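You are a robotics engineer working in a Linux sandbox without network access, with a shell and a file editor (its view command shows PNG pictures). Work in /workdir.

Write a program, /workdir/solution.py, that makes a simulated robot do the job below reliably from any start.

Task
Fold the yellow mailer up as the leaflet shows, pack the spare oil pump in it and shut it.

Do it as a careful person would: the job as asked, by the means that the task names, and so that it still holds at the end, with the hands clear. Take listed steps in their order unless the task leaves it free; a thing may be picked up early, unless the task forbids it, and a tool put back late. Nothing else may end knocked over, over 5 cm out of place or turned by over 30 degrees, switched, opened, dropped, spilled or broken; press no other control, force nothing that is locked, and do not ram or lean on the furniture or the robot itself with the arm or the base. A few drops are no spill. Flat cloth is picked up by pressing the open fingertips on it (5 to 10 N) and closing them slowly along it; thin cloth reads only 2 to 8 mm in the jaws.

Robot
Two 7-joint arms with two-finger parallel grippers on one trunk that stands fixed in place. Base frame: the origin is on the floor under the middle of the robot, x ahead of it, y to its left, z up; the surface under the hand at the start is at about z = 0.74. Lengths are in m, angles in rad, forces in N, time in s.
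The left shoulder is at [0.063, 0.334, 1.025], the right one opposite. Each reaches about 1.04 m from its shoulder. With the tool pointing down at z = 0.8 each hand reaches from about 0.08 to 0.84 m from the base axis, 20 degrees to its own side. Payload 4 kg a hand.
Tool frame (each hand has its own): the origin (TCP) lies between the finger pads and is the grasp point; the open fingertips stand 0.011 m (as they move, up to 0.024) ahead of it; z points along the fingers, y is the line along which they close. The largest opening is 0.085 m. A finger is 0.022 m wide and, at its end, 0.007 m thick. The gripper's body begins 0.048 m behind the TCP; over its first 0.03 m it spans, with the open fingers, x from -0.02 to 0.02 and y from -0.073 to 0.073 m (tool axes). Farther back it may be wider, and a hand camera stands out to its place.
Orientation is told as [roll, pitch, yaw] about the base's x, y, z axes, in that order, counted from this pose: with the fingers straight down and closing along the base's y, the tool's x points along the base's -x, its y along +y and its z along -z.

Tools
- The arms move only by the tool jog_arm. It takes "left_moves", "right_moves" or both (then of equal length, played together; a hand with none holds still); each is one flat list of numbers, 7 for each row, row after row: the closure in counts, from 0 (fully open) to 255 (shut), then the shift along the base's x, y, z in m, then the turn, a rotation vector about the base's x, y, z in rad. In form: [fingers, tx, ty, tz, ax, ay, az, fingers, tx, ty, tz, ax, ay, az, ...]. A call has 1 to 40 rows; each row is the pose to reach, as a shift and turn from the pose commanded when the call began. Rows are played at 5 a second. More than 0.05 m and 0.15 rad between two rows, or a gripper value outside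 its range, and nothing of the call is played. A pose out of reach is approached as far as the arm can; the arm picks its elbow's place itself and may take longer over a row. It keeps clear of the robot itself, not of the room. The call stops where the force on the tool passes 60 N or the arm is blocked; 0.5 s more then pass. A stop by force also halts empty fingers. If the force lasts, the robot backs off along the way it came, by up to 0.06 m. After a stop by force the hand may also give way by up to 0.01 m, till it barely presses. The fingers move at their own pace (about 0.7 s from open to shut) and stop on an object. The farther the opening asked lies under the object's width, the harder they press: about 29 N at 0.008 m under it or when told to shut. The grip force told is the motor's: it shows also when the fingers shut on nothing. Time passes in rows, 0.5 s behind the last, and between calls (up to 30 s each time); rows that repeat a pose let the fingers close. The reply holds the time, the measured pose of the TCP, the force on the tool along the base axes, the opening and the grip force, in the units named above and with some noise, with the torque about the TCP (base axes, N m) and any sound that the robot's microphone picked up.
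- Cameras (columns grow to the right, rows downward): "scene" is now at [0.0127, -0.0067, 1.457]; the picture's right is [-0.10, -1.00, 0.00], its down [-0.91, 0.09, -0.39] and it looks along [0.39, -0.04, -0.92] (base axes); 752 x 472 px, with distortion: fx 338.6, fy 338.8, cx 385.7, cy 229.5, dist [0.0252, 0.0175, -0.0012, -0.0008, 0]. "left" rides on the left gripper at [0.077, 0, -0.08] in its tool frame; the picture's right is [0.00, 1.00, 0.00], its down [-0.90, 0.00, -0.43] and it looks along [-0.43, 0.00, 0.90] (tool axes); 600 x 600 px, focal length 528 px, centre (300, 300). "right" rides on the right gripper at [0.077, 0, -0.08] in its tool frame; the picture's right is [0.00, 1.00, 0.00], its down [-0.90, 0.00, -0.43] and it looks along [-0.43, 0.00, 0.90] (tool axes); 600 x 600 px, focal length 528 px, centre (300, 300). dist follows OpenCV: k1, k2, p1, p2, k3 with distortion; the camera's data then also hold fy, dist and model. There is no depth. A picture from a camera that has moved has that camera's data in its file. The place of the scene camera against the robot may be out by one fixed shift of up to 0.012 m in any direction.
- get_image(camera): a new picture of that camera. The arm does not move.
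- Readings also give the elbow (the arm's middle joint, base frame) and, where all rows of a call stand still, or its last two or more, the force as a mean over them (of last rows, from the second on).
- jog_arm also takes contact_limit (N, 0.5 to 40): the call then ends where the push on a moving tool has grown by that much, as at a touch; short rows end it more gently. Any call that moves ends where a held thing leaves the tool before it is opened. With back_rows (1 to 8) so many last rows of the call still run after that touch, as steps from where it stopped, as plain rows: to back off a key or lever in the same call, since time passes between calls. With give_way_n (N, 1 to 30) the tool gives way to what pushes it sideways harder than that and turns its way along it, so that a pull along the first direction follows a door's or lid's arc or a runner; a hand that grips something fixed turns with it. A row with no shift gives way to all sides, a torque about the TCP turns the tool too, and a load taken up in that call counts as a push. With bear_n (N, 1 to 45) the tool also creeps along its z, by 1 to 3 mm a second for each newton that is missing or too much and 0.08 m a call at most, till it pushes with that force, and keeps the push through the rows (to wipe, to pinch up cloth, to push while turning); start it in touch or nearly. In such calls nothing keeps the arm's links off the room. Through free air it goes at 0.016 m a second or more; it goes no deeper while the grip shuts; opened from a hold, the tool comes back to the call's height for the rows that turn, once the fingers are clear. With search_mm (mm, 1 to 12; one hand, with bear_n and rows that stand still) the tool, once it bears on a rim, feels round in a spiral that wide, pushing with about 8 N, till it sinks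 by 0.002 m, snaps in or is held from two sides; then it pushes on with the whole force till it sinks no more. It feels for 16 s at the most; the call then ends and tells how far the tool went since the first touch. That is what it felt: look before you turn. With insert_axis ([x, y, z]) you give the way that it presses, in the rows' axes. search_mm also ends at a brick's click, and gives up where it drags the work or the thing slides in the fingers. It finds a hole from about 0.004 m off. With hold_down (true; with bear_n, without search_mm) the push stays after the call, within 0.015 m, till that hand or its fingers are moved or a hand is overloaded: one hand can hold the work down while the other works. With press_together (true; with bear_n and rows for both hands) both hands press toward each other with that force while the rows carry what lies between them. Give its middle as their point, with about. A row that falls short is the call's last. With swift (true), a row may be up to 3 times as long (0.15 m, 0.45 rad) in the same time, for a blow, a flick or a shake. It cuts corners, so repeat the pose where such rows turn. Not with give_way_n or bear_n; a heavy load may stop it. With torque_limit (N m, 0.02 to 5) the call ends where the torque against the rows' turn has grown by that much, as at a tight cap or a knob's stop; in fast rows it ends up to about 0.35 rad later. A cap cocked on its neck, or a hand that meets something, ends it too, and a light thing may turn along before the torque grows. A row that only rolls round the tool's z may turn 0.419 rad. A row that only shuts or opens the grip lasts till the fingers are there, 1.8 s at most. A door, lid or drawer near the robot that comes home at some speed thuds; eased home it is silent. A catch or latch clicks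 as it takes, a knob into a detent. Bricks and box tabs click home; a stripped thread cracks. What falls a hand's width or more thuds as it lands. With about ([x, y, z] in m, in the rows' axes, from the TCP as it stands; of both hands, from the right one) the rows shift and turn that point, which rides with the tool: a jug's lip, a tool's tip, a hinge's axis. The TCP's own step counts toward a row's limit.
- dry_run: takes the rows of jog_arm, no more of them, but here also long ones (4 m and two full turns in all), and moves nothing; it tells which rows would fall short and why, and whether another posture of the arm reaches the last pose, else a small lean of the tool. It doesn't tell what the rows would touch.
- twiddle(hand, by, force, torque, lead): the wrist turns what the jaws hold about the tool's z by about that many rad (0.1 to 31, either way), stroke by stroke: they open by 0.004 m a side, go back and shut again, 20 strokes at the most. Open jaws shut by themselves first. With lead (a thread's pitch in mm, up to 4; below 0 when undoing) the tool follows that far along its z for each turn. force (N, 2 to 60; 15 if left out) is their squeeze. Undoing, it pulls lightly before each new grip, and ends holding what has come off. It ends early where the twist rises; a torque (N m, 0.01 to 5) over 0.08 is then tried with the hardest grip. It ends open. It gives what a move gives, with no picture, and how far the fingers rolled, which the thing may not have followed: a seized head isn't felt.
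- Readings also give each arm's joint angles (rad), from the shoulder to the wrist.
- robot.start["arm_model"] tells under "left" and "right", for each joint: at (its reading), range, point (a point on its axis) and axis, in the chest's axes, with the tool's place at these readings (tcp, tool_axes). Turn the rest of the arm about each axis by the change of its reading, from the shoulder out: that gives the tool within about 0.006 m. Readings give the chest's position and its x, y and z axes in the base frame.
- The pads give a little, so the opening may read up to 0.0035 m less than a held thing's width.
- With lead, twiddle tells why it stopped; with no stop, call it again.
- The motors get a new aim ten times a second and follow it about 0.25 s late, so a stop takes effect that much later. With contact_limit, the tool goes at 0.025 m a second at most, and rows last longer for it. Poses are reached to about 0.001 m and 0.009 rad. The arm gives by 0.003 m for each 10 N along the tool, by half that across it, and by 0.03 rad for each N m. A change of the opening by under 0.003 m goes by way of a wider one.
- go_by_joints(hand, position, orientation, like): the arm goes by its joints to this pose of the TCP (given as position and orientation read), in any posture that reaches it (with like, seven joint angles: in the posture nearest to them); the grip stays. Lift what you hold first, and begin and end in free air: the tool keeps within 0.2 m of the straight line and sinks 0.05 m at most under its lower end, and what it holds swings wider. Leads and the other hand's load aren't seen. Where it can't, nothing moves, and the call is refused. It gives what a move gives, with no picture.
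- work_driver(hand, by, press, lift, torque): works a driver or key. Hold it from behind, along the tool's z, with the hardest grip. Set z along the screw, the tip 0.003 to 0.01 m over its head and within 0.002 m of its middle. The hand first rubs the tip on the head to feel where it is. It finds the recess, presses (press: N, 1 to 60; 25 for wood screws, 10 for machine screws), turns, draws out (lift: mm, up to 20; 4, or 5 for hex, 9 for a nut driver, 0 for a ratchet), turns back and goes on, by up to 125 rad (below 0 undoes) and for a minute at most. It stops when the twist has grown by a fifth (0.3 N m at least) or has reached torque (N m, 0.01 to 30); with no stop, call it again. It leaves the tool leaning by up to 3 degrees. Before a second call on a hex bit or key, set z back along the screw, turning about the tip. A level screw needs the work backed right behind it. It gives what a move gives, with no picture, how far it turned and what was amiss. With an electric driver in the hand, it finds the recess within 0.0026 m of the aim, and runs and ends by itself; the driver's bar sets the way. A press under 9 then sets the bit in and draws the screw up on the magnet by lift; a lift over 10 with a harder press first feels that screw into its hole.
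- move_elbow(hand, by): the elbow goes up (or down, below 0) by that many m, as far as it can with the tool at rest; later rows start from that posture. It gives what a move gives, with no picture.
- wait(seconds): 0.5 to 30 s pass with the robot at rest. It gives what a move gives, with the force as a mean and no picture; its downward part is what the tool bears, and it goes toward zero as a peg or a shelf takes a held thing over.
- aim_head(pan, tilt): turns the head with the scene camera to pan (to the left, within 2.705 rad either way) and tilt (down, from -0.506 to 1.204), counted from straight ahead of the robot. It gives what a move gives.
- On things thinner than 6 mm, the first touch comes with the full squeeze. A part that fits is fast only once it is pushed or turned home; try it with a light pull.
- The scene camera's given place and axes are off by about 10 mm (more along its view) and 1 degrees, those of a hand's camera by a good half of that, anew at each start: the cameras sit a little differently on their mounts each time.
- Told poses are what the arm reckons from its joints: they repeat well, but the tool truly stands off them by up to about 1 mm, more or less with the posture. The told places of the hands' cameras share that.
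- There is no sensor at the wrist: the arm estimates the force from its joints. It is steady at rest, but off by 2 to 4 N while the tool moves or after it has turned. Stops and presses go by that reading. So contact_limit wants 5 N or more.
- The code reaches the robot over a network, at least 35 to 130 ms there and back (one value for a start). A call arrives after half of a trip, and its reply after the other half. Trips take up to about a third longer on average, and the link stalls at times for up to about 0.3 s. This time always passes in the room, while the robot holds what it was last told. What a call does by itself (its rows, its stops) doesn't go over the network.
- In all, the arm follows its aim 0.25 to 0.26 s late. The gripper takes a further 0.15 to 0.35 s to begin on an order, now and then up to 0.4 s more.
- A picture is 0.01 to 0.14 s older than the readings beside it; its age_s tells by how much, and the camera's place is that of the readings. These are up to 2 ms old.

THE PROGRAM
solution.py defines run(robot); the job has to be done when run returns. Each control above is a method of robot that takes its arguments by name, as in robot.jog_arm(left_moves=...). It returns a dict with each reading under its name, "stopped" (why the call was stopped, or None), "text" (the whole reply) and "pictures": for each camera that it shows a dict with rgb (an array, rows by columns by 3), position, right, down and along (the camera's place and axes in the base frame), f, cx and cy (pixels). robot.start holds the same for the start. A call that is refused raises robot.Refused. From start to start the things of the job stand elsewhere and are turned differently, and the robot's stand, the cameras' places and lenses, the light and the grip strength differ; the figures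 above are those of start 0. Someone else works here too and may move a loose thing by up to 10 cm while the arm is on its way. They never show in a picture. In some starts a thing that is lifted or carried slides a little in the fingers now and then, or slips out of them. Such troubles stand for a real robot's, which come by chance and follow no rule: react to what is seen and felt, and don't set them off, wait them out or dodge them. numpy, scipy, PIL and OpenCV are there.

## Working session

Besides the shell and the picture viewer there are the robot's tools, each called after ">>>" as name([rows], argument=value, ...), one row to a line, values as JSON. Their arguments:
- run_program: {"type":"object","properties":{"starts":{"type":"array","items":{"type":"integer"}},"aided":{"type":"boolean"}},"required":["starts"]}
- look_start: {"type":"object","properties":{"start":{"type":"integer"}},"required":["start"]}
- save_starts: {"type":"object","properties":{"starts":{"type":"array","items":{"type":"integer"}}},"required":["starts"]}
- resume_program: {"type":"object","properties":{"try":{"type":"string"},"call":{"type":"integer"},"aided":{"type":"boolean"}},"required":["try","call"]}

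Start 0 reads:
clock: 0.0
left_position: [0.5054, 0.3716, 1.029]
left_orientation: [0.002, -0.002, 0.0]
left_wrist_force: [0.0, 0.0, 0.0]
left_torque: [0.0, 0.0, 0.0]
left_finger_gap: 0.0852
left_grip_force: 0.1
left_joint angles: [0.599, 0.492, 1.096, 1.513, -0.44, 1.403, -2.62]
left_elbow: [0.2328, 0.222, 1.3929]
right_position: [0.5203, -0.1568, 0.9864]
right_orientation: [0.0, -0.003, 0.002]
right_wrist_force: [0.0, 0.0, 0.0]
right_torque: [0.0, 0.0, 0.0]
right_finger_gap: 0.0852
right_grip_force: 0.1
right_joint angles: [-0.091, 0.599, -0.775, 1.403, 0.422, 1.307, 2.44]
right_elbow: [0.291, -0.358, 1.3751]
chest position: [-0.0001, 0.0001, 1.0249]
chest axes: [[1.0, -0.0002, 0.0], [0.0002, 1.0, 0.0], [0.0, 0.0, 1.0]]
head pan, tilt: [-0.098, 1.166]
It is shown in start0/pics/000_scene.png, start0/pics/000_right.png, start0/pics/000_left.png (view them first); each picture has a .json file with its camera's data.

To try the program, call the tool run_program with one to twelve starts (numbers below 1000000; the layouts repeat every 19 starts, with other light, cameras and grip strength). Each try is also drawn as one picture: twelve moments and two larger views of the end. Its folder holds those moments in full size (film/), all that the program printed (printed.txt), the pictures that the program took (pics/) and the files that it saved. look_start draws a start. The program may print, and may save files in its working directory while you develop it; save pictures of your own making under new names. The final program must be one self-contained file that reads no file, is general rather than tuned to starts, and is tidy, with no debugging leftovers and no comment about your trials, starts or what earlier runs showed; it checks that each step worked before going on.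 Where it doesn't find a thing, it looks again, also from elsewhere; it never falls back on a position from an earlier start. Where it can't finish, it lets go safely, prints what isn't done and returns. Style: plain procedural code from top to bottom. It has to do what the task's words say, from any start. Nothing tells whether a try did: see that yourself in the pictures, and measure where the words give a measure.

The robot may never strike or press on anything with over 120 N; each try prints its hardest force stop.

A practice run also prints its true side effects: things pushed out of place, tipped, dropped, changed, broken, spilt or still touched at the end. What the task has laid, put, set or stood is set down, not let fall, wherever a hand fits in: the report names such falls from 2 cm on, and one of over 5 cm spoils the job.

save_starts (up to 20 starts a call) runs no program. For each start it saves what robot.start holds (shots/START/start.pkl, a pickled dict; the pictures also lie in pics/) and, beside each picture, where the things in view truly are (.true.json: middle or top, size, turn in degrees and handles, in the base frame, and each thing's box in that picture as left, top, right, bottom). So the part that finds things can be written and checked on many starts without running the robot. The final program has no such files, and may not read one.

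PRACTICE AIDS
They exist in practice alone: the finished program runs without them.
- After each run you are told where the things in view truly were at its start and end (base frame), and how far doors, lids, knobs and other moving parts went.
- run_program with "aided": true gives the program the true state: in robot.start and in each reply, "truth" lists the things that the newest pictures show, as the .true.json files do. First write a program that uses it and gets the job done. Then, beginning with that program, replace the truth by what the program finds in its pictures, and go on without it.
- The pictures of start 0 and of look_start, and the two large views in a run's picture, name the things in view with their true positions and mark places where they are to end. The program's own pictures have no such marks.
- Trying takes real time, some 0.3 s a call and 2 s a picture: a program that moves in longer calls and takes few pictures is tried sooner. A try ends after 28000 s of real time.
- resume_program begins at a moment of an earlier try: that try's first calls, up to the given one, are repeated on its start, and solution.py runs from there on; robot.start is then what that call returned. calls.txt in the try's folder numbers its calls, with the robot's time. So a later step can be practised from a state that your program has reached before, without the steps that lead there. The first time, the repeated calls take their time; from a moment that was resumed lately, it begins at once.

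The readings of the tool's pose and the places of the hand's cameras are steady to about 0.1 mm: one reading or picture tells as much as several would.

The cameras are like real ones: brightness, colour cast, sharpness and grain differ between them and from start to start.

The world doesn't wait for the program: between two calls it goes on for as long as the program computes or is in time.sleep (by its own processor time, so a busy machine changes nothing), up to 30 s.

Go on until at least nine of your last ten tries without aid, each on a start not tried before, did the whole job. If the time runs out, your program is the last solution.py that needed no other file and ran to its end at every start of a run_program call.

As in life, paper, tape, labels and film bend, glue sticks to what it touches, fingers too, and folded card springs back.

```bash
cd /workdir; ls -laR . | head -50; cat start0/pics/*.json; nproc; free -g; python3 -V
```

```text
.:
total 16
drwxr-xr-x  4 agent agent 4096 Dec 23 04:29 .
drwxr-xr-x 22 root  root  4096 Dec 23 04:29 ..
drwxr-xr-x  2 agent agent 4096 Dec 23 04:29 pics
drwxr-xr-x  3 agent agent 4096 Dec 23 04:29 start0

./pics:
total 8
drwxr-xr-x 2 agent agent 4096 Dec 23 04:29 .
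drwxr-xr-x 4 agent agent 4096 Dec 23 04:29 ..

./start0:
total 12
drwxr-xr-x 3 agent agent 4096 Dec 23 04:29 .
drwxr-xr-x 4 agent agent 4096 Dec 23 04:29 ..
drwxr-xr-x 2 agent agent 4096 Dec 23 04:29 pics

./start0/pics:
total 1328
drwxr-xr-x 2 agent agent   4096 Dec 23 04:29 .
drwxr-xr-x 3 agent agent   4096 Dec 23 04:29 ..
-rw-r--r-- 1 agent agent    196 Jan  1  1970 000_left.json
-rw-r--r-- 1 agent agent 425325 Jan  1  1970 000_left.png
-rw-r--r-- 1 agent agent    196 Jan  1  1970 000_right.json
-rw-r--r-- 1 agent agent 378662 Jan  1  1970 000_right.png
-rw-r--r-- 1 agent agent    277 Jan  1  1970 000_scene.json
-rw-r--r-- 1 agent agent 531380 Jan  1  1970 000_scene.png
{"position": [0.4283, 0.3721, 1.1091], "right": [-0.0001, 1.0, 0.0012], "down": [0.9021, -0.0005, 0.4315], "along": [0.4315, 0.0012, -0.9021], "f": 527.8, "cx": 300.0, "cy": 300.0, "age_s": 0.026}{"position": [0.4433, -0.1563, 1.0666], "right": [-0.003, 1.0, -0.0001], "down": [0.9018, 0.0027, 0.4322], "along": [0.4322, 0.0012, -0.9018], "f": 527.8, "cx": 300.0, "cy": 300.0, "age_s": 0.033}{"position": [0.0127, -0.0067, 1.457], "right": [-0.0972, -0.9953, 0.0], "down": [-0.9148, 0.0894, -0.394], "along": [0.3921, -0.0383, -0.9191], "f": 338.6, "cx": 385.7, "cy": 229.5, "fy": 338.8, "dist": [0.0252, 0.0175, -0.0012, -0.0008, 0], "model": "radial", "age_s": 0.045}2
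               total        used        free      shared  buff/cache   available
Mem:               3           0           3           0           0           3
Swap:              0           0           0
Python 3.13.15
```

View /workdir/start0/pics/000_scene.png

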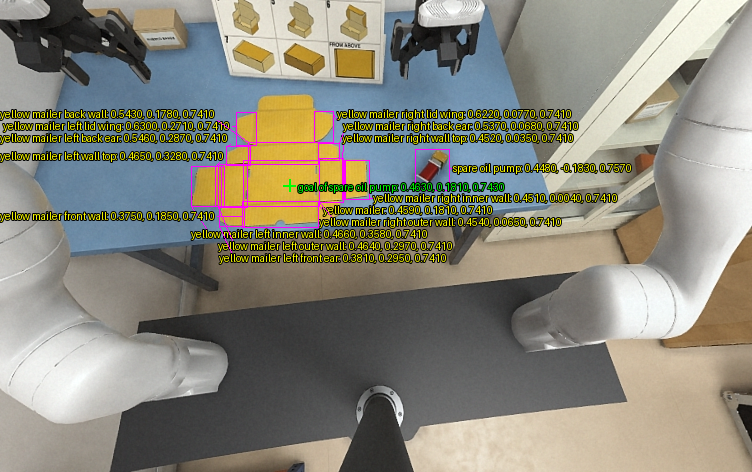

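View /workdir/start0/pics/000_right.png

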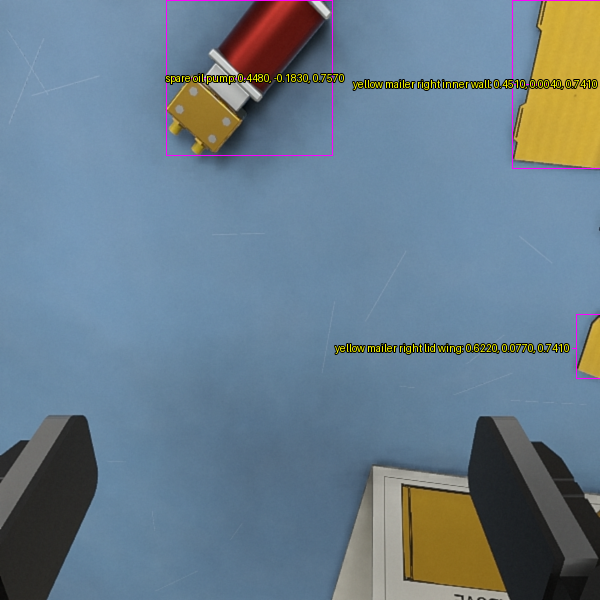

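View /workdir/start0/pics/000_left.png

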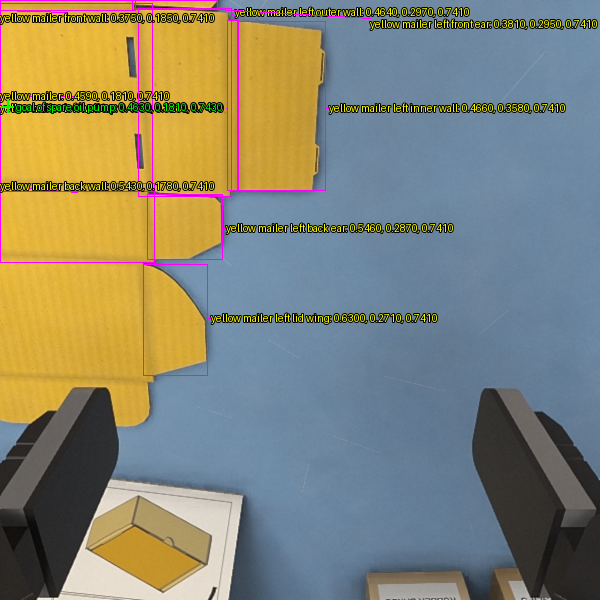

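>>> save_starts(starts=[0,1,2,3,4,5,6,7,8,9,10,11,12,13,14,15,16,17,18])

```text
shots/0: start.pkl, pics/000_scene.true.json, pics/000_right.true.json, pics/000_left.true.json
shots/1: start.pkl, pics/000_scene.true.json, pics/000_right.true.json, pics/000_left.true.json
shots/2: start.pkl, pics/000_scene.true.json, pics/000_right.true.json, pics/000_left.true.json
shots/3: start.pkl, pics/000_scene.true.json, pics/000_right.true.json, pics/000_left.true.json
shots/4: start.pkl, pics/000_scene.true.json, pics/000_right.true.json, pics/000_left.true.json
shots/5: start.pkl, pics/000_scene.true.json, pics/000_right.true.json, pics/000_left.true.json
shots/6: start.pkl, pics/000_scene.true.json, pics/000_right.true.json, pics/000_left.true.json
shots/7: start.pkl, pics/000_scene.true.json, pics/000_right.true.json, pics/000_left.true.json
shots/8: start.pkl, pics/000_scene.true.json, pics/000_right.true.json, pics/000_left.true.json
shots/9: start.pkl, pics/000_scene.true.json, pics/000_right.true.json, pics/000_left.true.json
shots/10: start.pkl, pics/000_scene.true.json, pics/000_right.true.json, pics/000_left.true.json
shots/11: start.pkl, pics/000_scene.true.json, pics/000_right.true.json, pics/000_left.true.json
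shots/12: start.pkl, pics/000_scene.true.json, pics/000_right.true.json, pics/000_left.true.json
shots/13: start.pkl, pics/000_scene.true.json, pics/000_right.true.json, pics/000_left.true.json
shots/14: start.pkl, pics/000_scene.true.json, pics/000_right.true.json, pics/000_left.true.json
shots/15: start.pkl, pics/000_scene.true.json, pics/000_right.true.json, pics/000_left.true.json
shots/16: start.pkl, pics/000_scene.true.json, pics/000_right.true.json, pics/000_left.true.json
shots/17: start.pkl, pics/000_scene.true.json, pics/000_right.true.json, pics/000_left.true.json
shots/18: start.pkl, pics/000_scene.true.json, pics/000_right.true.json, pics/000_left.true.json
```

```bash
cd /workdir; ls shots/0 shots/0/pics; cat shots/0/pics/000_scene.true.json; echo; python3 -c "
import pickle,numpy as np
s=pickle.load(open('shots/0/start.pkl','rb'))
for k,v in s.items():
    if k=='pictures':
        for c,p in v.items(): print(c,{a:(b if a!='rgb' else b.shape) for a,b in p.items()})
    else: print(k,':',v)
"; pip list 2>/dev/null
```

```text
shots/0:
pics
start.pkl

shots/0/pics:
000_left.json
000_left.png
000_left.true.json
000_right.json
000_right.png
000_right.true.json
000_scene.json
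000_scene.png
000_scene.true.json
{"time_s": 0.0, "things": [{"name": "yellow mailer", "centre": [0.459, 0.181, 0.741], "size": [0.176, 0.113, 0.003], "yaw": -92.0, "tilt": 0, "foot_top_z": [0.74, 0.743], "box": [243, 160, 319, 206]}, {"name": "spare oil pump", "centre": [0.448, -0.183, 0.757], "size": [0.11, 0.034, 0.034], "yaw": 137.0, "tilt": 0, "foot_top_z": [0.74, 0.774], "box": [415, 149, 449, 190]}, {"name": "yellow mailer inside", "top": [0.463, 0.181, 0.743], "size": [0.132, 0.086], "yaw": -92.0}, {"name": "yellow mailer left inner wall", "centre": [0.466, 0.358, 0.741], "handles": [[0.467, 0.378, 0.741]], "moves": "turns", "axis": [1.0, -0.04, 0.0], "pivot": [0.465, 0.331, 0.741], "now": 0.0, "shut_open": [90.0, 0.0], "box": [191, 166, 221, 206]}, {"name": "yellow mailer left wall top", "centre": [0.465, 0.328, 0.741], "moves": "turns", "axis": [1.0, -0.04, 0.0], "pivot": [0.465, 0.325, 0.741], "now": 0.0, "shut_open": [90.0, 0.0], "box": [215, 166, 224, 206]}, {"name": "yellow mailer left outer wall", "centre": [0.464, 0.297, 0.741], "moves": "turns", "axis": [1.0, -0.04, 0.0], "pivot": [0.462, 0.27, 0.741], "now": -0.0, "shut_open": [90.0, 0.0], "box": [218, 164, 247, 207]}, {"name": "yellow mailer right inner wall", "centre": [0.451, 0.004, 0.741], "handles": [[0.45, -0.015, 0.741]], "moves": "turns", "axis": [-1.0, 0.04, 0.0], "pivot": [0.452, 0.031, 0.741], "now": 0.0, "shut_open": [90.0, 0.0], "box": [344, 160, 369, 199]}, {"name": "yellow mailer left back ear", "centre": [0.546, 0.287, 0.741], "handles": [[0.543, 0.307, 0.741]], "moves": "turns", "axis": [1.0, -0.04, 0.0], "pivot": [0.547, 0.263, 0.741], "now": 0.0, "shut_open": [90.0, 0.0], "box": [226, 146, 250, 165]}, {"name": "yellow mailer right wall top", "centre": [0.452, 0.035, 0.741], "moves": "turns",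 "axis": [-1.0, 0.04, 0.0], "pivot": [0.452, 0.038, 0.741], "now": 0.0, "shut_open": [90.0, 0.0], "box": [342, 160, 345, 199]}, {"name": "yellow mailer left front ear", "centre": [0.381, 0.295, 0.741], "handles": [[0.385, 0.314, 0.741]], "moves": "turns", "axis": [1.0, -0.04, 0.0], "pivot": [0.378, 0.27, 0.741], "now": -0.0, "shut_open": [90.0, 0.0], "box": [219, 206, 244, 226]}, {"name": "yellow mailer left lid wing", "centre": [0.63, 0.271, 0.741], "handles": [[0.643, 0.289, 0.741]], "moves": "turns", "axis": [1.0, -0.04, 0.0], "pivot": [0.627, 0.251, 0.741], "now": 0.0, "shut_open": [90.0, 0.0], "box": [236, 112, 256, 145]}, {"name": "yellow mailer right back ear", "centre": [0.537, 0.068, 0.741], "handles": [[0.532, 0.049, 0.741]], "moves": "turns", "axis": [-1.0, 0.04, 0.0], "pivot": [0.54, 0.093, 0.741], "now": 0.0, "shut_open": [90.0, 0.0], "box": [318, 143, 339, 160]}, {"name": "yellow mailer right outer wall", "centre": [0.454, 0.065, 0.741], "moves": "turns", "axis": [-1.0, 0.04, 0.0], "pivot": [0.455, 0.093, 0.741], "now": -0.0, "shut_open": [90.0, 0.0], "box": [319, 158, 343, 202]}, {"name": "yellow mailer back wall", "centre": [0.543, 0.178, 0.741], "moves": "turns", "axis": [-0.04, -1.0, 0.0], "pivot": [0.515, 0.179, 0.741], "now": -0.0, "shut_open": [90.0, 0.0], "box": [248, 142, 318, 164]}, {"name": "yellow mailer right lid wing", "centre": [0.622, 0.077, 0.741], "handles": [[0.633, 0.059, 0.741]], "moves": "turns", "axis": [-1.0, 0.04, 0.0], "pivot": [0.62, 0.097, 0.741], "now": 0.0, "shut_open": [90.0, 0.0], "box": [314, 111, 333, 142]}, {"name": "yellow mailer front wall", "centre": [0.375, 0.185, 0.741], "moves": "turns", "axis": [0.04, 1.0, 0.0], "pivot": [0.402, 0.184, 0.741], "now": 0.0, "shut_open": [90.0, 0.0], "box": [242, 201, 318, 227]}]}
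stopped : None
text : clock: 0.0
left_position: [0.5054, 0.3716, 1.029]
left_orientation: [0.002, -0.002, 0.0]
left_wrist_force: [0.0, 0.0, 0.0]
left_torque: [0.0, 0.0, 0.0]
left_finger_gap: 0.0852
left_grip_force: 0.1
left_joint angles: [0.599, 0.492, 1.096, 1.513, -0.44, 1.403, -2.62]
left_elbow: [0.2328, 0.222, 1.3929]
right_position: [0.5203, -0.1568, 0.9864]
right_orientation: [0.0, -0.003, 0.002]
right_wrist_force: [0.0, 0.0, 0.0]
right_torque: [0.0, 0.0, 0.0]
right_finger_gap: 0.0852
right_grip_force: 0.1
right_joint angles: [-0.091, 0.599, -0.775, 1.403, 0.422, 1.307, 2.44]
right_elbow: [0.291, -0.358, 1.3751]
chest position: [-0.0001, 0.0001, 1.0249]
chest axes: [[1.0, -0.0002, 0.0], [0.0002, 1.0, 0.0], [0.0, 0.0, 1.0]]
head pan, tilt: [-0.098, 1.166]
clock : 0.0
left_position : [0.5054, 0.3716, 1.029]
left_orientation : [0.002, -0.002, 0.0]
left_wrist_force : [0.0, 0.0, 0.0]
left_torque : [0.0, 0.0, 0.0]
left_finger_gap : 0.0852
left_grip_force : 0.1
left_joint angles : [0.599, 0.492, 1.096, 1.513, -0.44, 1.403, -2.62]
left_elbow : [0.2328, 0.222, 1.3929]
right_position : [0.5203, -0.1568, 0.9864]
right_orientation : [0.0, -0.003, 0.002]
right_wrist_force : [0.0, 0.0, 0.0]
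right_torque : [0.0, 0.0, 0.0]
right_finger_gap : 0.0852
right_grip_force : 0.1
right_joint angles : [-0.091, 0.599, -0.775, 1.403, 0.422, 1.307, 2.44]
right_elbow : [0.291, -0.358, 1.3751]
chest position : [-0.0001, 0.0001, 1.0249]
chest axes : [[1.0, -0.0002, 0.0], [0.0002, 1.0, 0.0], [0.0, 0.0, 1.0]]
head pan, tilt : [-0.098, 1.166]
scene {'position': array([ 0.0127, -0.0067,  1.457 ]), 'right': array([-0.0972, -0.9953,  0.    ]), 'down': array([-0.9148,  0.0894, -0.394 ]), 'along': array([ 0.3921, -0.0383, -0.9191]), 'f': 338.6, 'cx': 385.7, 'cy': 229.5, 'fy': 338.8, 'dist': array([ 0.0252,  0.0175, -0.0012, -0.0008,  0.    ]), 'model': 'radial', 'age_s': 0.045, 'rgb': (472, 752, 3)}
right {'position': array([ 0.4433, -0.1563,  1.0666]), 'right': array([-3.e-03,  1.e+00, -1.e-04]), 'down': array([0.9018, 0.0027, 0.4322]), 'along': array([ 0.4322,  0.0012, -0.9018]), 'f': 527.8, 'cx': 300.0, 'cy': 300.0, 'age_s': 0.033, 'rgb': (600, 600, 3)}
left {'position': array([0.4283, 0.3721, 1.1091]), 'right': array([-1.0e-04,  1.0e+00,  1.2e-03]), 'down': array([ 9.021e-01, -5.000e-04,  4.315e-01]), 'along': array([ 0.4315,  0.0012, -0.9021]), 'f': 527.8, 'cx': 300.0, 'cy': 300.0, 'age_s': 0.026, 'rgb': (600, 600, 3)}
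arm_model : {'left': {'at': [0.59865, 0.49201, 1.09624, 1.51355, -0.44017, 1.40307, -2.61939], 'range': [[-3.05433, 3.05433], [-2.19911, 2.19911], [-3.05433, 3.05433], [0.03491, 2.53073], [-3.05433, 3.05433], [-2.04204, 2.04204], [-3.05433, 3.05433]], 'point': [[0.06, 0.33, -0.1284], [0.063, 0.3344, 0.0], [0.1487, 0.2837, 0.1854], [0.2333, 0.2225, 0.3682], [0.414, 0.3198, 0.3311], [0.5046, 0.3717, 0.3136], [0.505, 0.3717, 0.1462]], 'axis': [[0.0, 0.0, -1.0], [0.5636, 0.8261, 0.0], [0.3902, -0.2662, 0.8814], [-0.3902, 0.8193, 0.4202], [0.8549, 0.4918, -0.1651], [-0.4986, 0.8668, -0.0001], [0.0018, 0.0009, -1.0]], 'slides': [False, False, False, False, False, False, False], 'tcp': [0.5052, 0.3718, 0.0041], 'tool_axes': [[-1.0, 0.0002, -0.0018], [0.0002, 1.0, 0.0009], [0.0018, 0.0009, -1.0]]}, 'right': {'at': [-0.09093, 0.59795, -0.77423, 1.40394, 0.42202, 1.30655, 2.43945], 'range': [[-3.05433, 3.05433], [-2.19911, 2.19911], [-3.05433, 3.05433], [0.03491, 2.53073], [-3.05433, 3.05433], [-2.04204, 2.04204], [-3.05433, 3.05433]], 'point': [[0.06, -0.33, -0.1284], [0.0595, -0.3354, 0.0], [0.1769, -0.3525, 0.1739], [0.2916, -0.3583, 0.3503], [0.4417, -0.2231, 0.2987], [0.5196, -0.1568, 0.2712], [0.5199, -0.1567, 0.1037]], 'axis': [[0.0, 0.0, 1.0], [0.0908, 0.9959, 0.0], [-0.5606, 0.0511, -0.8265], [-0.5106, 0.7644, 0.3936], [-0.736, -0.6253, 0.2595], [-0.6479, 0.7617, -0.0022], [-0.0028, 0.0006, 1.0]], 'slides': [False, False, False, False, False, False, False], 'tcp': [0.5203, -0.1568, -0.0383], 'tool_axes': [[-1.0, -0.0027, -0.0028], [-0.0027, 1.0, -0.0006], [0.0028, -0.0006, -1.0]]}}
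```

```bash
cd /workdir; mkdir -p v; python3 -c "
from PIL import Image
for k in range(0,19,6):
    ims=[Image.open(f'shots/{i}/pics/000_scene.png') for i in range(k,min(k+6,19))]
    M=Image.new('RGB',(752*2,472*3))
    for j,im in enumerate(ims): M.paste(im,((j%2)*752,(j//2)*472))
    M.save(f'v/m{k}.png')
"
```

```text
(no output)
```

View /workdir/v/m0.png

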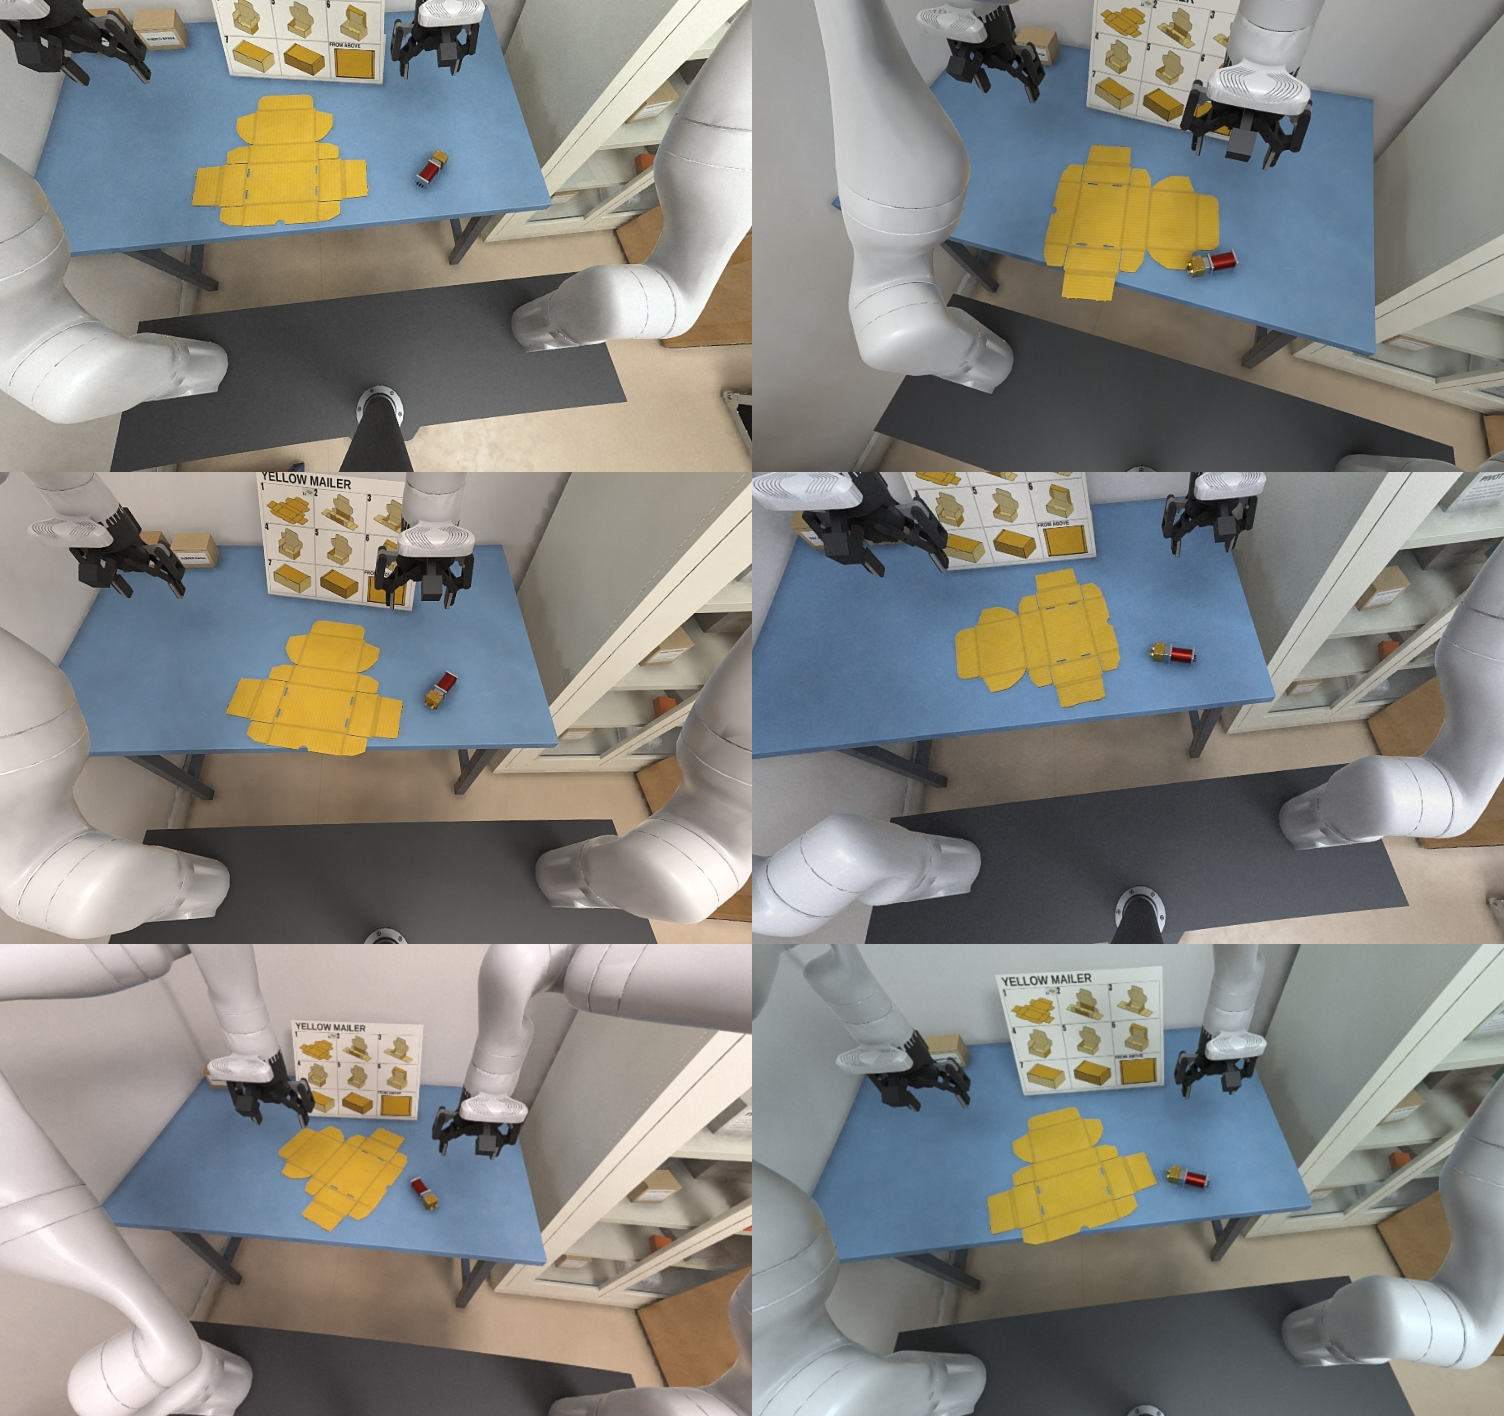

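View /workdir/v/m6.png

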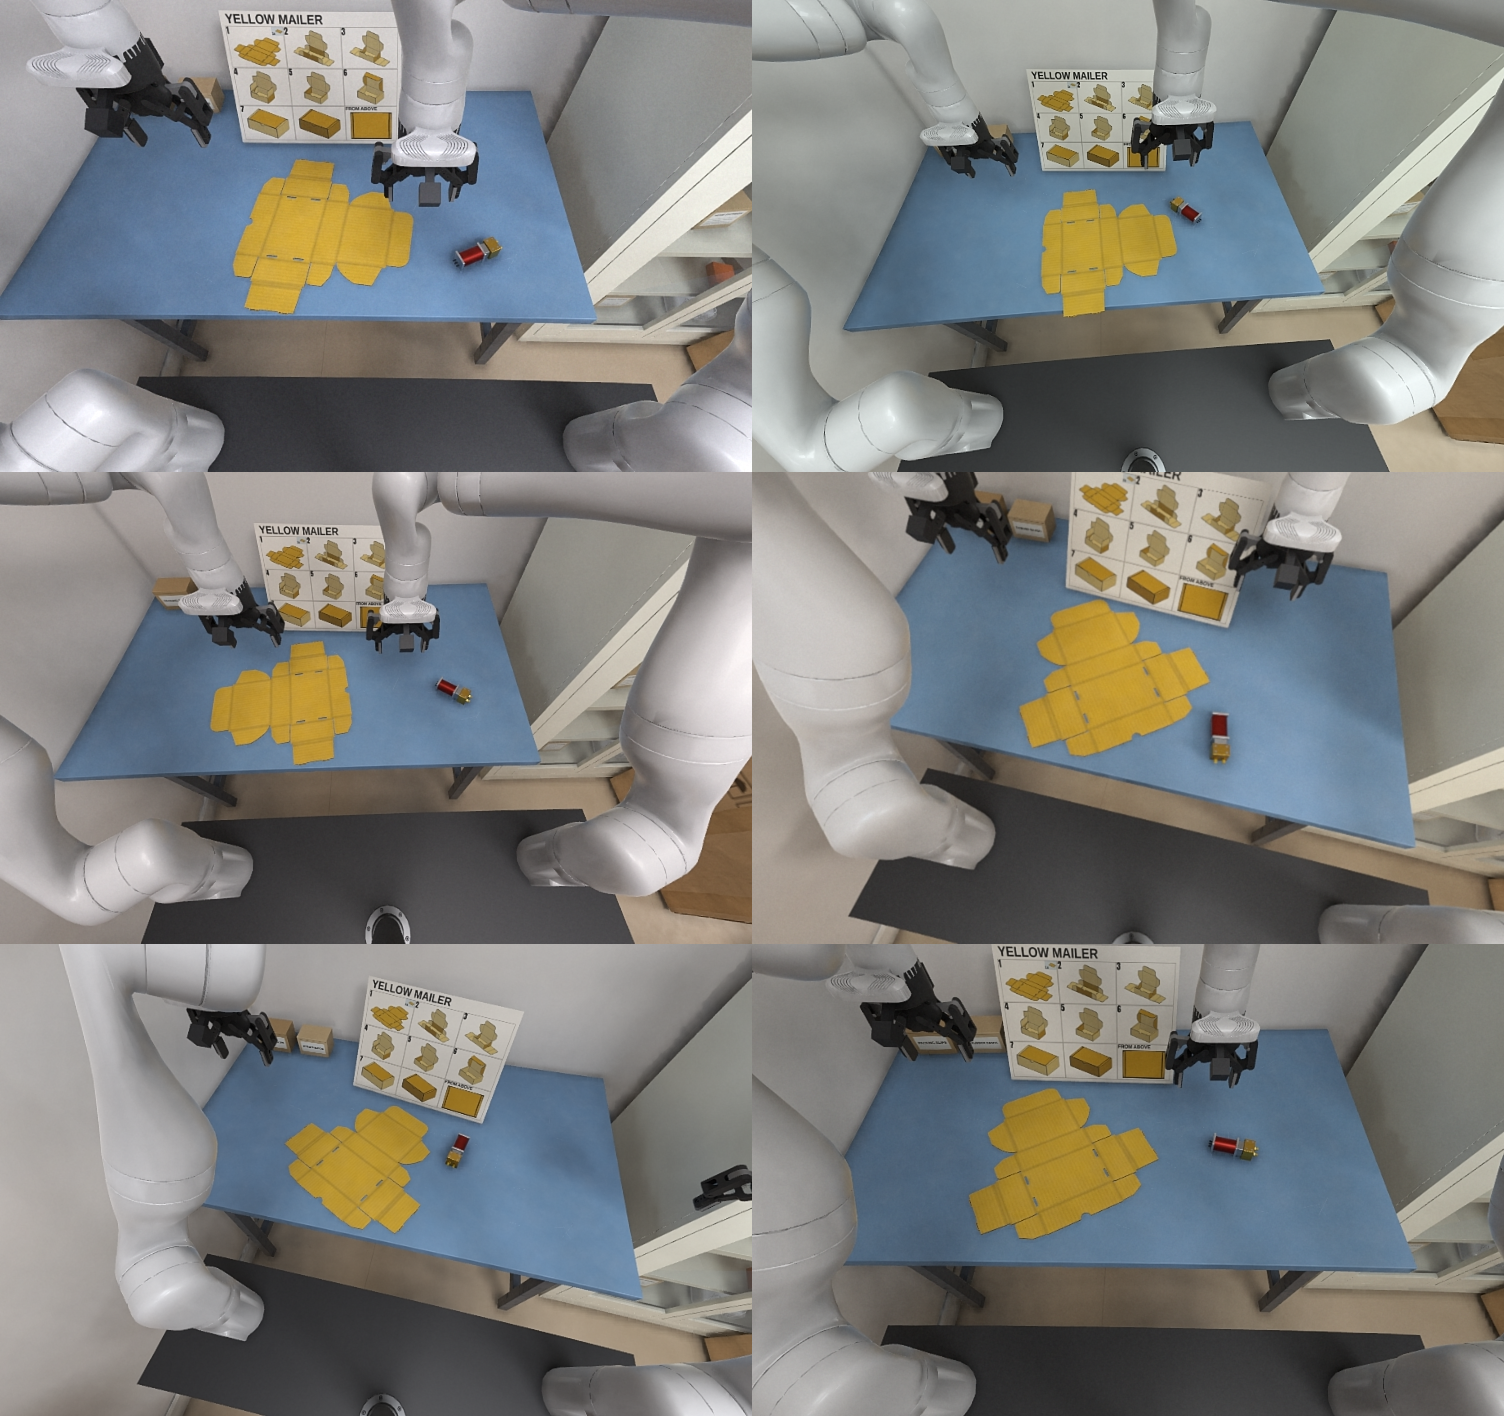

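```bash
cd /workdir; python3 -c "
import json,pickle
for i in range(19):
    t=json.load(open(f'shots/{i}/pics/000_scene.true.json'))['things']
    d={x['name']:x for x in t}
    s=pickle.load(open(f'shots/{i}/start.pkl','rb'))
    m=d['yellow mailer'];p=d.get('spare oil pump')
    print(i,m['centre'],m['size'],m['yaw'],'| pump',p and (p['centre'],p['size'],p['yaw']), len(t), s['left_position'],s['right_position'],s['chest position'], [n for n in d if 'mailer' not in n and 'pump' not in n])
"
```

```text
0 [0.459, 0.181, 0.741] [0.176, 0.113, 0.003] -92.0 | pump ([0.448, -0.183, 0.757], [0.11, 0.034, 0.034], 137.0) 16 [0.5054, 0.3716, 1.029] [0.5203, -0.1568, 0.9864] [-0.0001, 0.0001, 1.0249] []
1 [0.426, 0.239, 0.741] [0.176, 0.113, 0.003] -169.0 | pump ([0.368, -0.03, 0.757], [0.11, 0.034, 0.034], -62.0) 16 [0.4676, 0.3937, 1.0188] [0.3757, -0.0042, 1.0821] [0.0, 0.0, 1.0248] []
2 [0.432, 0.157, 0.741] [0.176, 0.113, 0.003] -100.0 | pump ([0.466, -0.146, 0.757], [0.11, 0.034, 0.034], -38.0) 16 [0.5341, 0.4162, 1.0074] [0.4551, -0.0642, 1.0575] [0.0, -0.0, 1.0248] []
3 [0.568, 0.11, 0.741] [0.176, 0.113, 0.003] 8.0 | pump ([0.46, -0.139, 0.757], [0.11, 0.034, 0.034], -106.0) 16 [0.4632, 0.2839, 1.0707] [0.5128, -0.1802, 1.013] [-0.0001, -0.0, 1.0247] []
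4 [0.61, 0.159, 0.741] [0.176, 0.113, 0.003] -25.0 | pump ([0.545, -0.043, 0.757], [0.11, 0.034, 0.034], 34.0) 16 [0.4725, 0.27, 1.0713] [0.4482, -0.1016, 1.0489] [-0.0001, 0.0001, 1.0247] []
5 [0.438, 0.119, 0.741] [0.176, 0.113, 0.003] -78.0 | pump ([0.431, -0.166, 0.757], [0.11, 0.034, 0.034], -113.0) 16 [0.5313, 0.3333, 0.9826] [0.5059, -0.1981, 0.9775] [-0.0001, -0.0, 1.0249] []
6 [0.491, 0.228, 0.741] [0.176, 0.113, 0.003] 173.0 | pump ([0.417, -0.182, 0.757], [0.11, 0.034, 0.034], 114.0) 16 [0.4319, 0.3301, 1.0744] [0.3737, -0.0405, 1.0227] [0.0001, 0.0, 1.0248] []
7 [0.469, 0.135, 0.741] [0.176, 0.113, 0.003] -176.0 | pump ([0.557, -0.181, 0.757], [0.11, 0.034, 0.034], -138.0) 16 [0.5458, 0.3082, 0.9739] [0.4506, -0.0905, 1.0699] [0.0001, -0.0001, 1.0248] []
8 [0.498, 0.207, 0.741] [0.176, 0.113, 0.003] 8.0 | pump ([0.492, -0.207, 0.757], [0.11, 0.034, 0.034], 56.0) 16 [0.4733, 0.2667, 0.9997] [0.4577, -0.0461, 0.99] [-0.0001, -0.0002, 1.025] []
9 [0.408, 0.146, 0.741] [0.176, 0.113, 0.003] -54.0 | pump ([0.353, -0.083, 0.757], [0.11, 0.034, 0.034], 8.0) 16 [0.4766, 0.4005, 1.0123] [0.5355, -0.0914, 0.9898] [0.0001, 0.0001, 1.0247] []
10 [0.446, 0.205, 0.741] [0.176, 0.113, 0.003] -119.0 | pump ([0.573, -0.071, 0.757], [0.11, 0.034, 0.034], -14.0) 14 [0.4833, 0.4016, 1.0547] [0.3699, -0.4914, 0.9985] [-0.0001, -0.0002, 1.0247] []
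11 [0.475, 0.185, 0.741] [0.176, 0.113, 0.003] -62.0 | pump ([0.549, -0.187, 0.757], [0.11, 0.034, 0.034], 76.0) 16 [0.5377, 0.3565, 1.0273] [0.5348, -0.0935, 0.9748] [-0.0001, 0.0001, 1.0248] []
12 [0.512, -0.084, 0.741] [0.176, 0.113, 0.003] -65.0 | pump ([0.448, -0.282, 0.757], [0.11, 0.034, 0.034], 107.0) 16 [0.4521, 0.0861, 1.038] [0.4957, -0.3834, 0.9778] [0.0002, 0.0, 1.025] []
13 [0.471, 0.185, 0.741] [0.176, 0.113, 0.003] -31.0 | pump ([0.503, -0.013, 0.757], [0.11, 0.034, 0.034], -94.0) 16 [0.5353, 0.447, 1.0407] [0.456, -0.0612, 1.0207] [0.0001, 0.0002, 1.0248] []
14 [0.456, 0.363, 0.741] [0.176, 0.113, 0.003] -64.0 | pump ([0.485, -0.076, 0.757], [0.11, 0.034, 0.034], 118.0) 16 [0.4514, 0.5082, 1.0542] [0.376, 0.0168, 1.0743] [-0.0001, -0.0, 1.0247] []
15 [0.502, 0.141, 0.741] [0.176, 0.113, 0.003] -147.0 | pump ([0.402, -0.05, 0.757], [0.11, 0.034, 0.034], 71.0) 16 [0.458, 0.2921, 1.055] [0.5311, -0.1174, 1.0272] [-0.0001, -0.0, 1.0247] []
16 [0.501, 0.317, 0.741] [0.176, 0.113, 0.003] 122.0 | pump ([0.628, -0.062, 0.757], [0.11, 0.034, 0.034], 169.0) 16 [0.4684, 0.4501, 1.079] [0.3871, -0.4538, 1.1539] [0.0, 0.0, 1.0247] []
17 [0.515, 0.211, 0.741] [0.176, 0.113, 0.003] -120.0 | pump ([0.535, -0.096, 0.757], [0.11, 0.034, 0.034], -139.0) 16 [0.5146, 0.373, 1.0099] [0.4495, -0.0975, 1.0501] [0.0, 0.0001, 1.0248] []
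18 [0.402, 0.063, 0.741] [0.176, 0.113, 0.003] -52.0 | pump ([0.415, -0.179, 0.757], [0.11, 0.034, 0.034], 158.0) 16 [0.4842, 0.2466, 1.0436] [0.4921, -0.2312, 0.9936] [-0.0001, 0.0002, 1.025] []
```

View /workdir/v/m12.png

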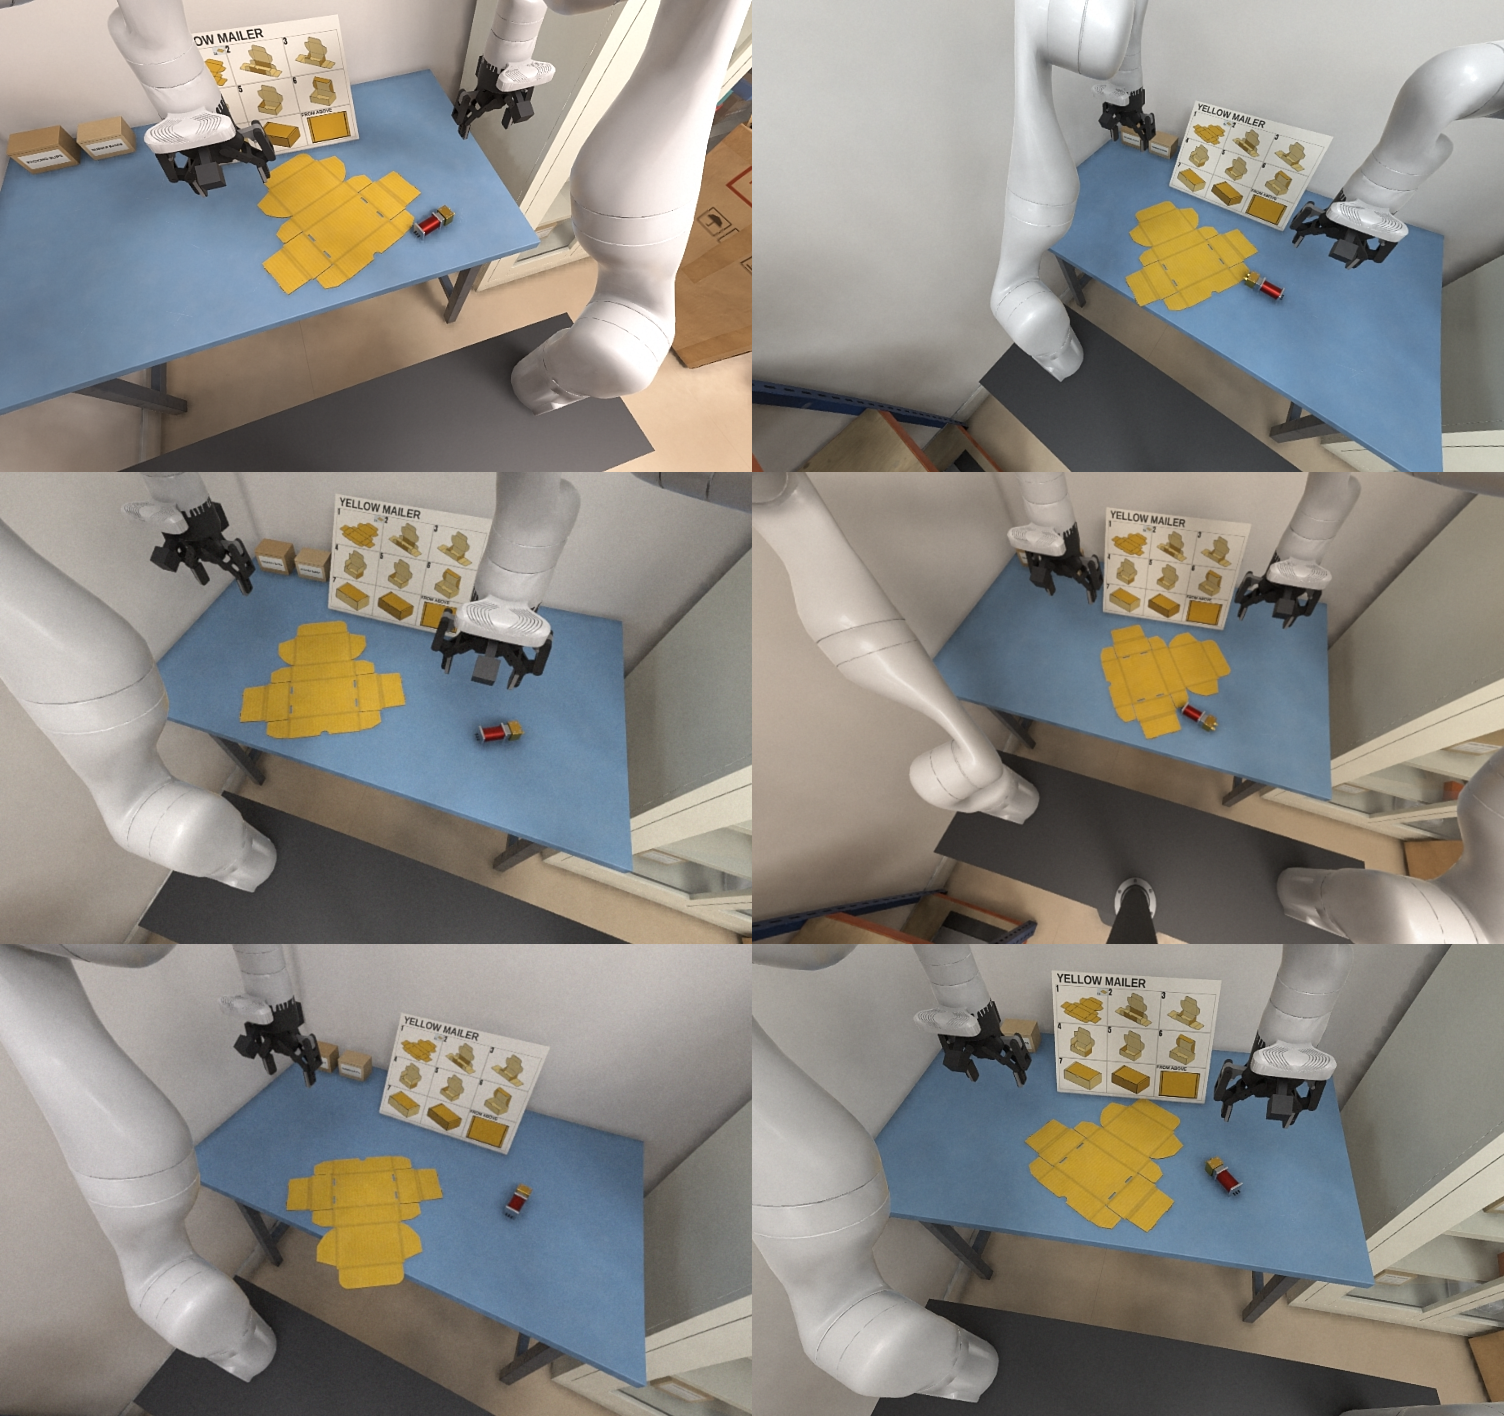

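>>> look_start(start=5)

```text
clock: 0.0
left_position: [0.5313, 0.3333, 0.9826]
left_orientation: [0.002, 0.0, 0.0]
left_wrist_force: [0.0, 0.0, 0.0]
left_torque: [0.0, 0.0, 0.0]
left_finger_gap: 0.0852
left_grip_force: 0.1
left_joint angles: [0.504, 0.515, 0.812, 1.527, -0.384, 1.265, -2.784]
left_elbow: [0.249, 0.234, 1.389]
right_position: [0.5059, -0.1981, 0.9775]
right_orientation: [0.0, 0.0, 0.0]
right_wrist_force: [0.0, 0.0, 0.0]
right_torque: [0.0, 0.0, 0.0]
right_finger_gap: 0.0852
right_grip_force: 0.1
right_joint angles: [-0.248, 0.578, -0.873, 1.515, 0.456, 1.264, 2.457]
right_elbow: [0.2769, -0.3929, 1.38]
chest position: [-0.0001, -0.0, 1.0249]
chest axes: [[1.0, 0.0, 0.0], [0.0, 1.0, 0.0], [0.0, 0.0, 1.0]]
head pan, tilt: [-0.117, 1.03]
pictures: runs/002_start5/pics/000_scene.png, runs/002_start5/pics/000_right.png, runs/002_start5/pics/000_left.png
```

```bash
cd /workdir; cat > base.py <<'EOF'
import numpy as np, cv2, time
from scipy.spatial.transform import Rotation as Rot
R0=np.diag([-1.,1,-1])
def rv(v): return Rot.from_rotvec(v).as_matrix()
def rpy2R(o): return Rot.from_euler('xyz',o).as_matrix()@R0
def R2rpy(R): return Rot.from_matrix(R@R0.T).as_euler('xyz')
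class S: pass
def init(robot):
    S.robot=robot; S.last=robot.start
    S.p={h:np.array(robot.start[h+'_position']) for h in('left','right')}
    S.R={h:rpy2R(robot.start[h+'_orientation']) for h in('left','right')}
    S.g={'left':0,'right':0}
def goto(h,p,R=None,g=None,step=0.04,astep=0.12,**kw):
    p=np.array(p,float); R=S.R[h] if R is None else R; g=S.g[h] if g is None else g
    d=p-S.p[h]; w=Rot.from_matrix(R@S.R[h].T).as_rotvec()
    n=int(max(1,np.ceil(np.linalg.norm(d)/step),np.ceil(np.linalg.norm(w)/astep)))
    rows=[]
    for i in range(1,n+1): rows+=[g,*(d*i/n),*(w*i/n)]
    r=S.robot.jog_arm(**{h+'_moves':[float(x) for x in rows]},**kw)
    S.p[h]=p;S.R[h]=R;S.g[h]=g;S.last=r
    if r['stopped']:
        S.p[h]=np.array(r[h+'_position']);S.R[h]=rpy2R(r[h+'_orientation'])
    return r
EOF
cat base.py > solution.py; cat >> solution.py <<'EOF'
def run(robot):
    init(robot)
    r=goto('right',[0.5,-0.3,1.05])
    print(r['text'], r.keys(), r['pictures'].keys())
    r=robot.aim_head(pan=0.15,tilt=0.7); print(r['text'])
    for p,pit in [([0.62,0.14,1.0],-0.75),([0.68,0.26,1.0],-0.75),([0.68,0.14,1.0],-0.75),([0.68,0.02,1.0],-0.75),([0.66,0.02,0.9],-0.75),([0.66,0.14,0.9],-0.75),([0.66,0.26,0.9],-0.75)]:
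        r=goto('left',p,rpy2R([0,pit,0]))
        print(r['text'], r['pictures'].keys())
        r=robot.get_image(camera='left')
    for p in [[0.5,0.18,1.1],[0.46,0.18,0.9],[0.46,0.30,0.85],[0.62,0.18,0.9]]:
        r=goto('left',p,rpy2R([0,0.44,0]))
        r=robot.get_image(camera='left')
    print(r['text'])
    print(r.get('truth'))
EOF
```

```text
(no output)
```

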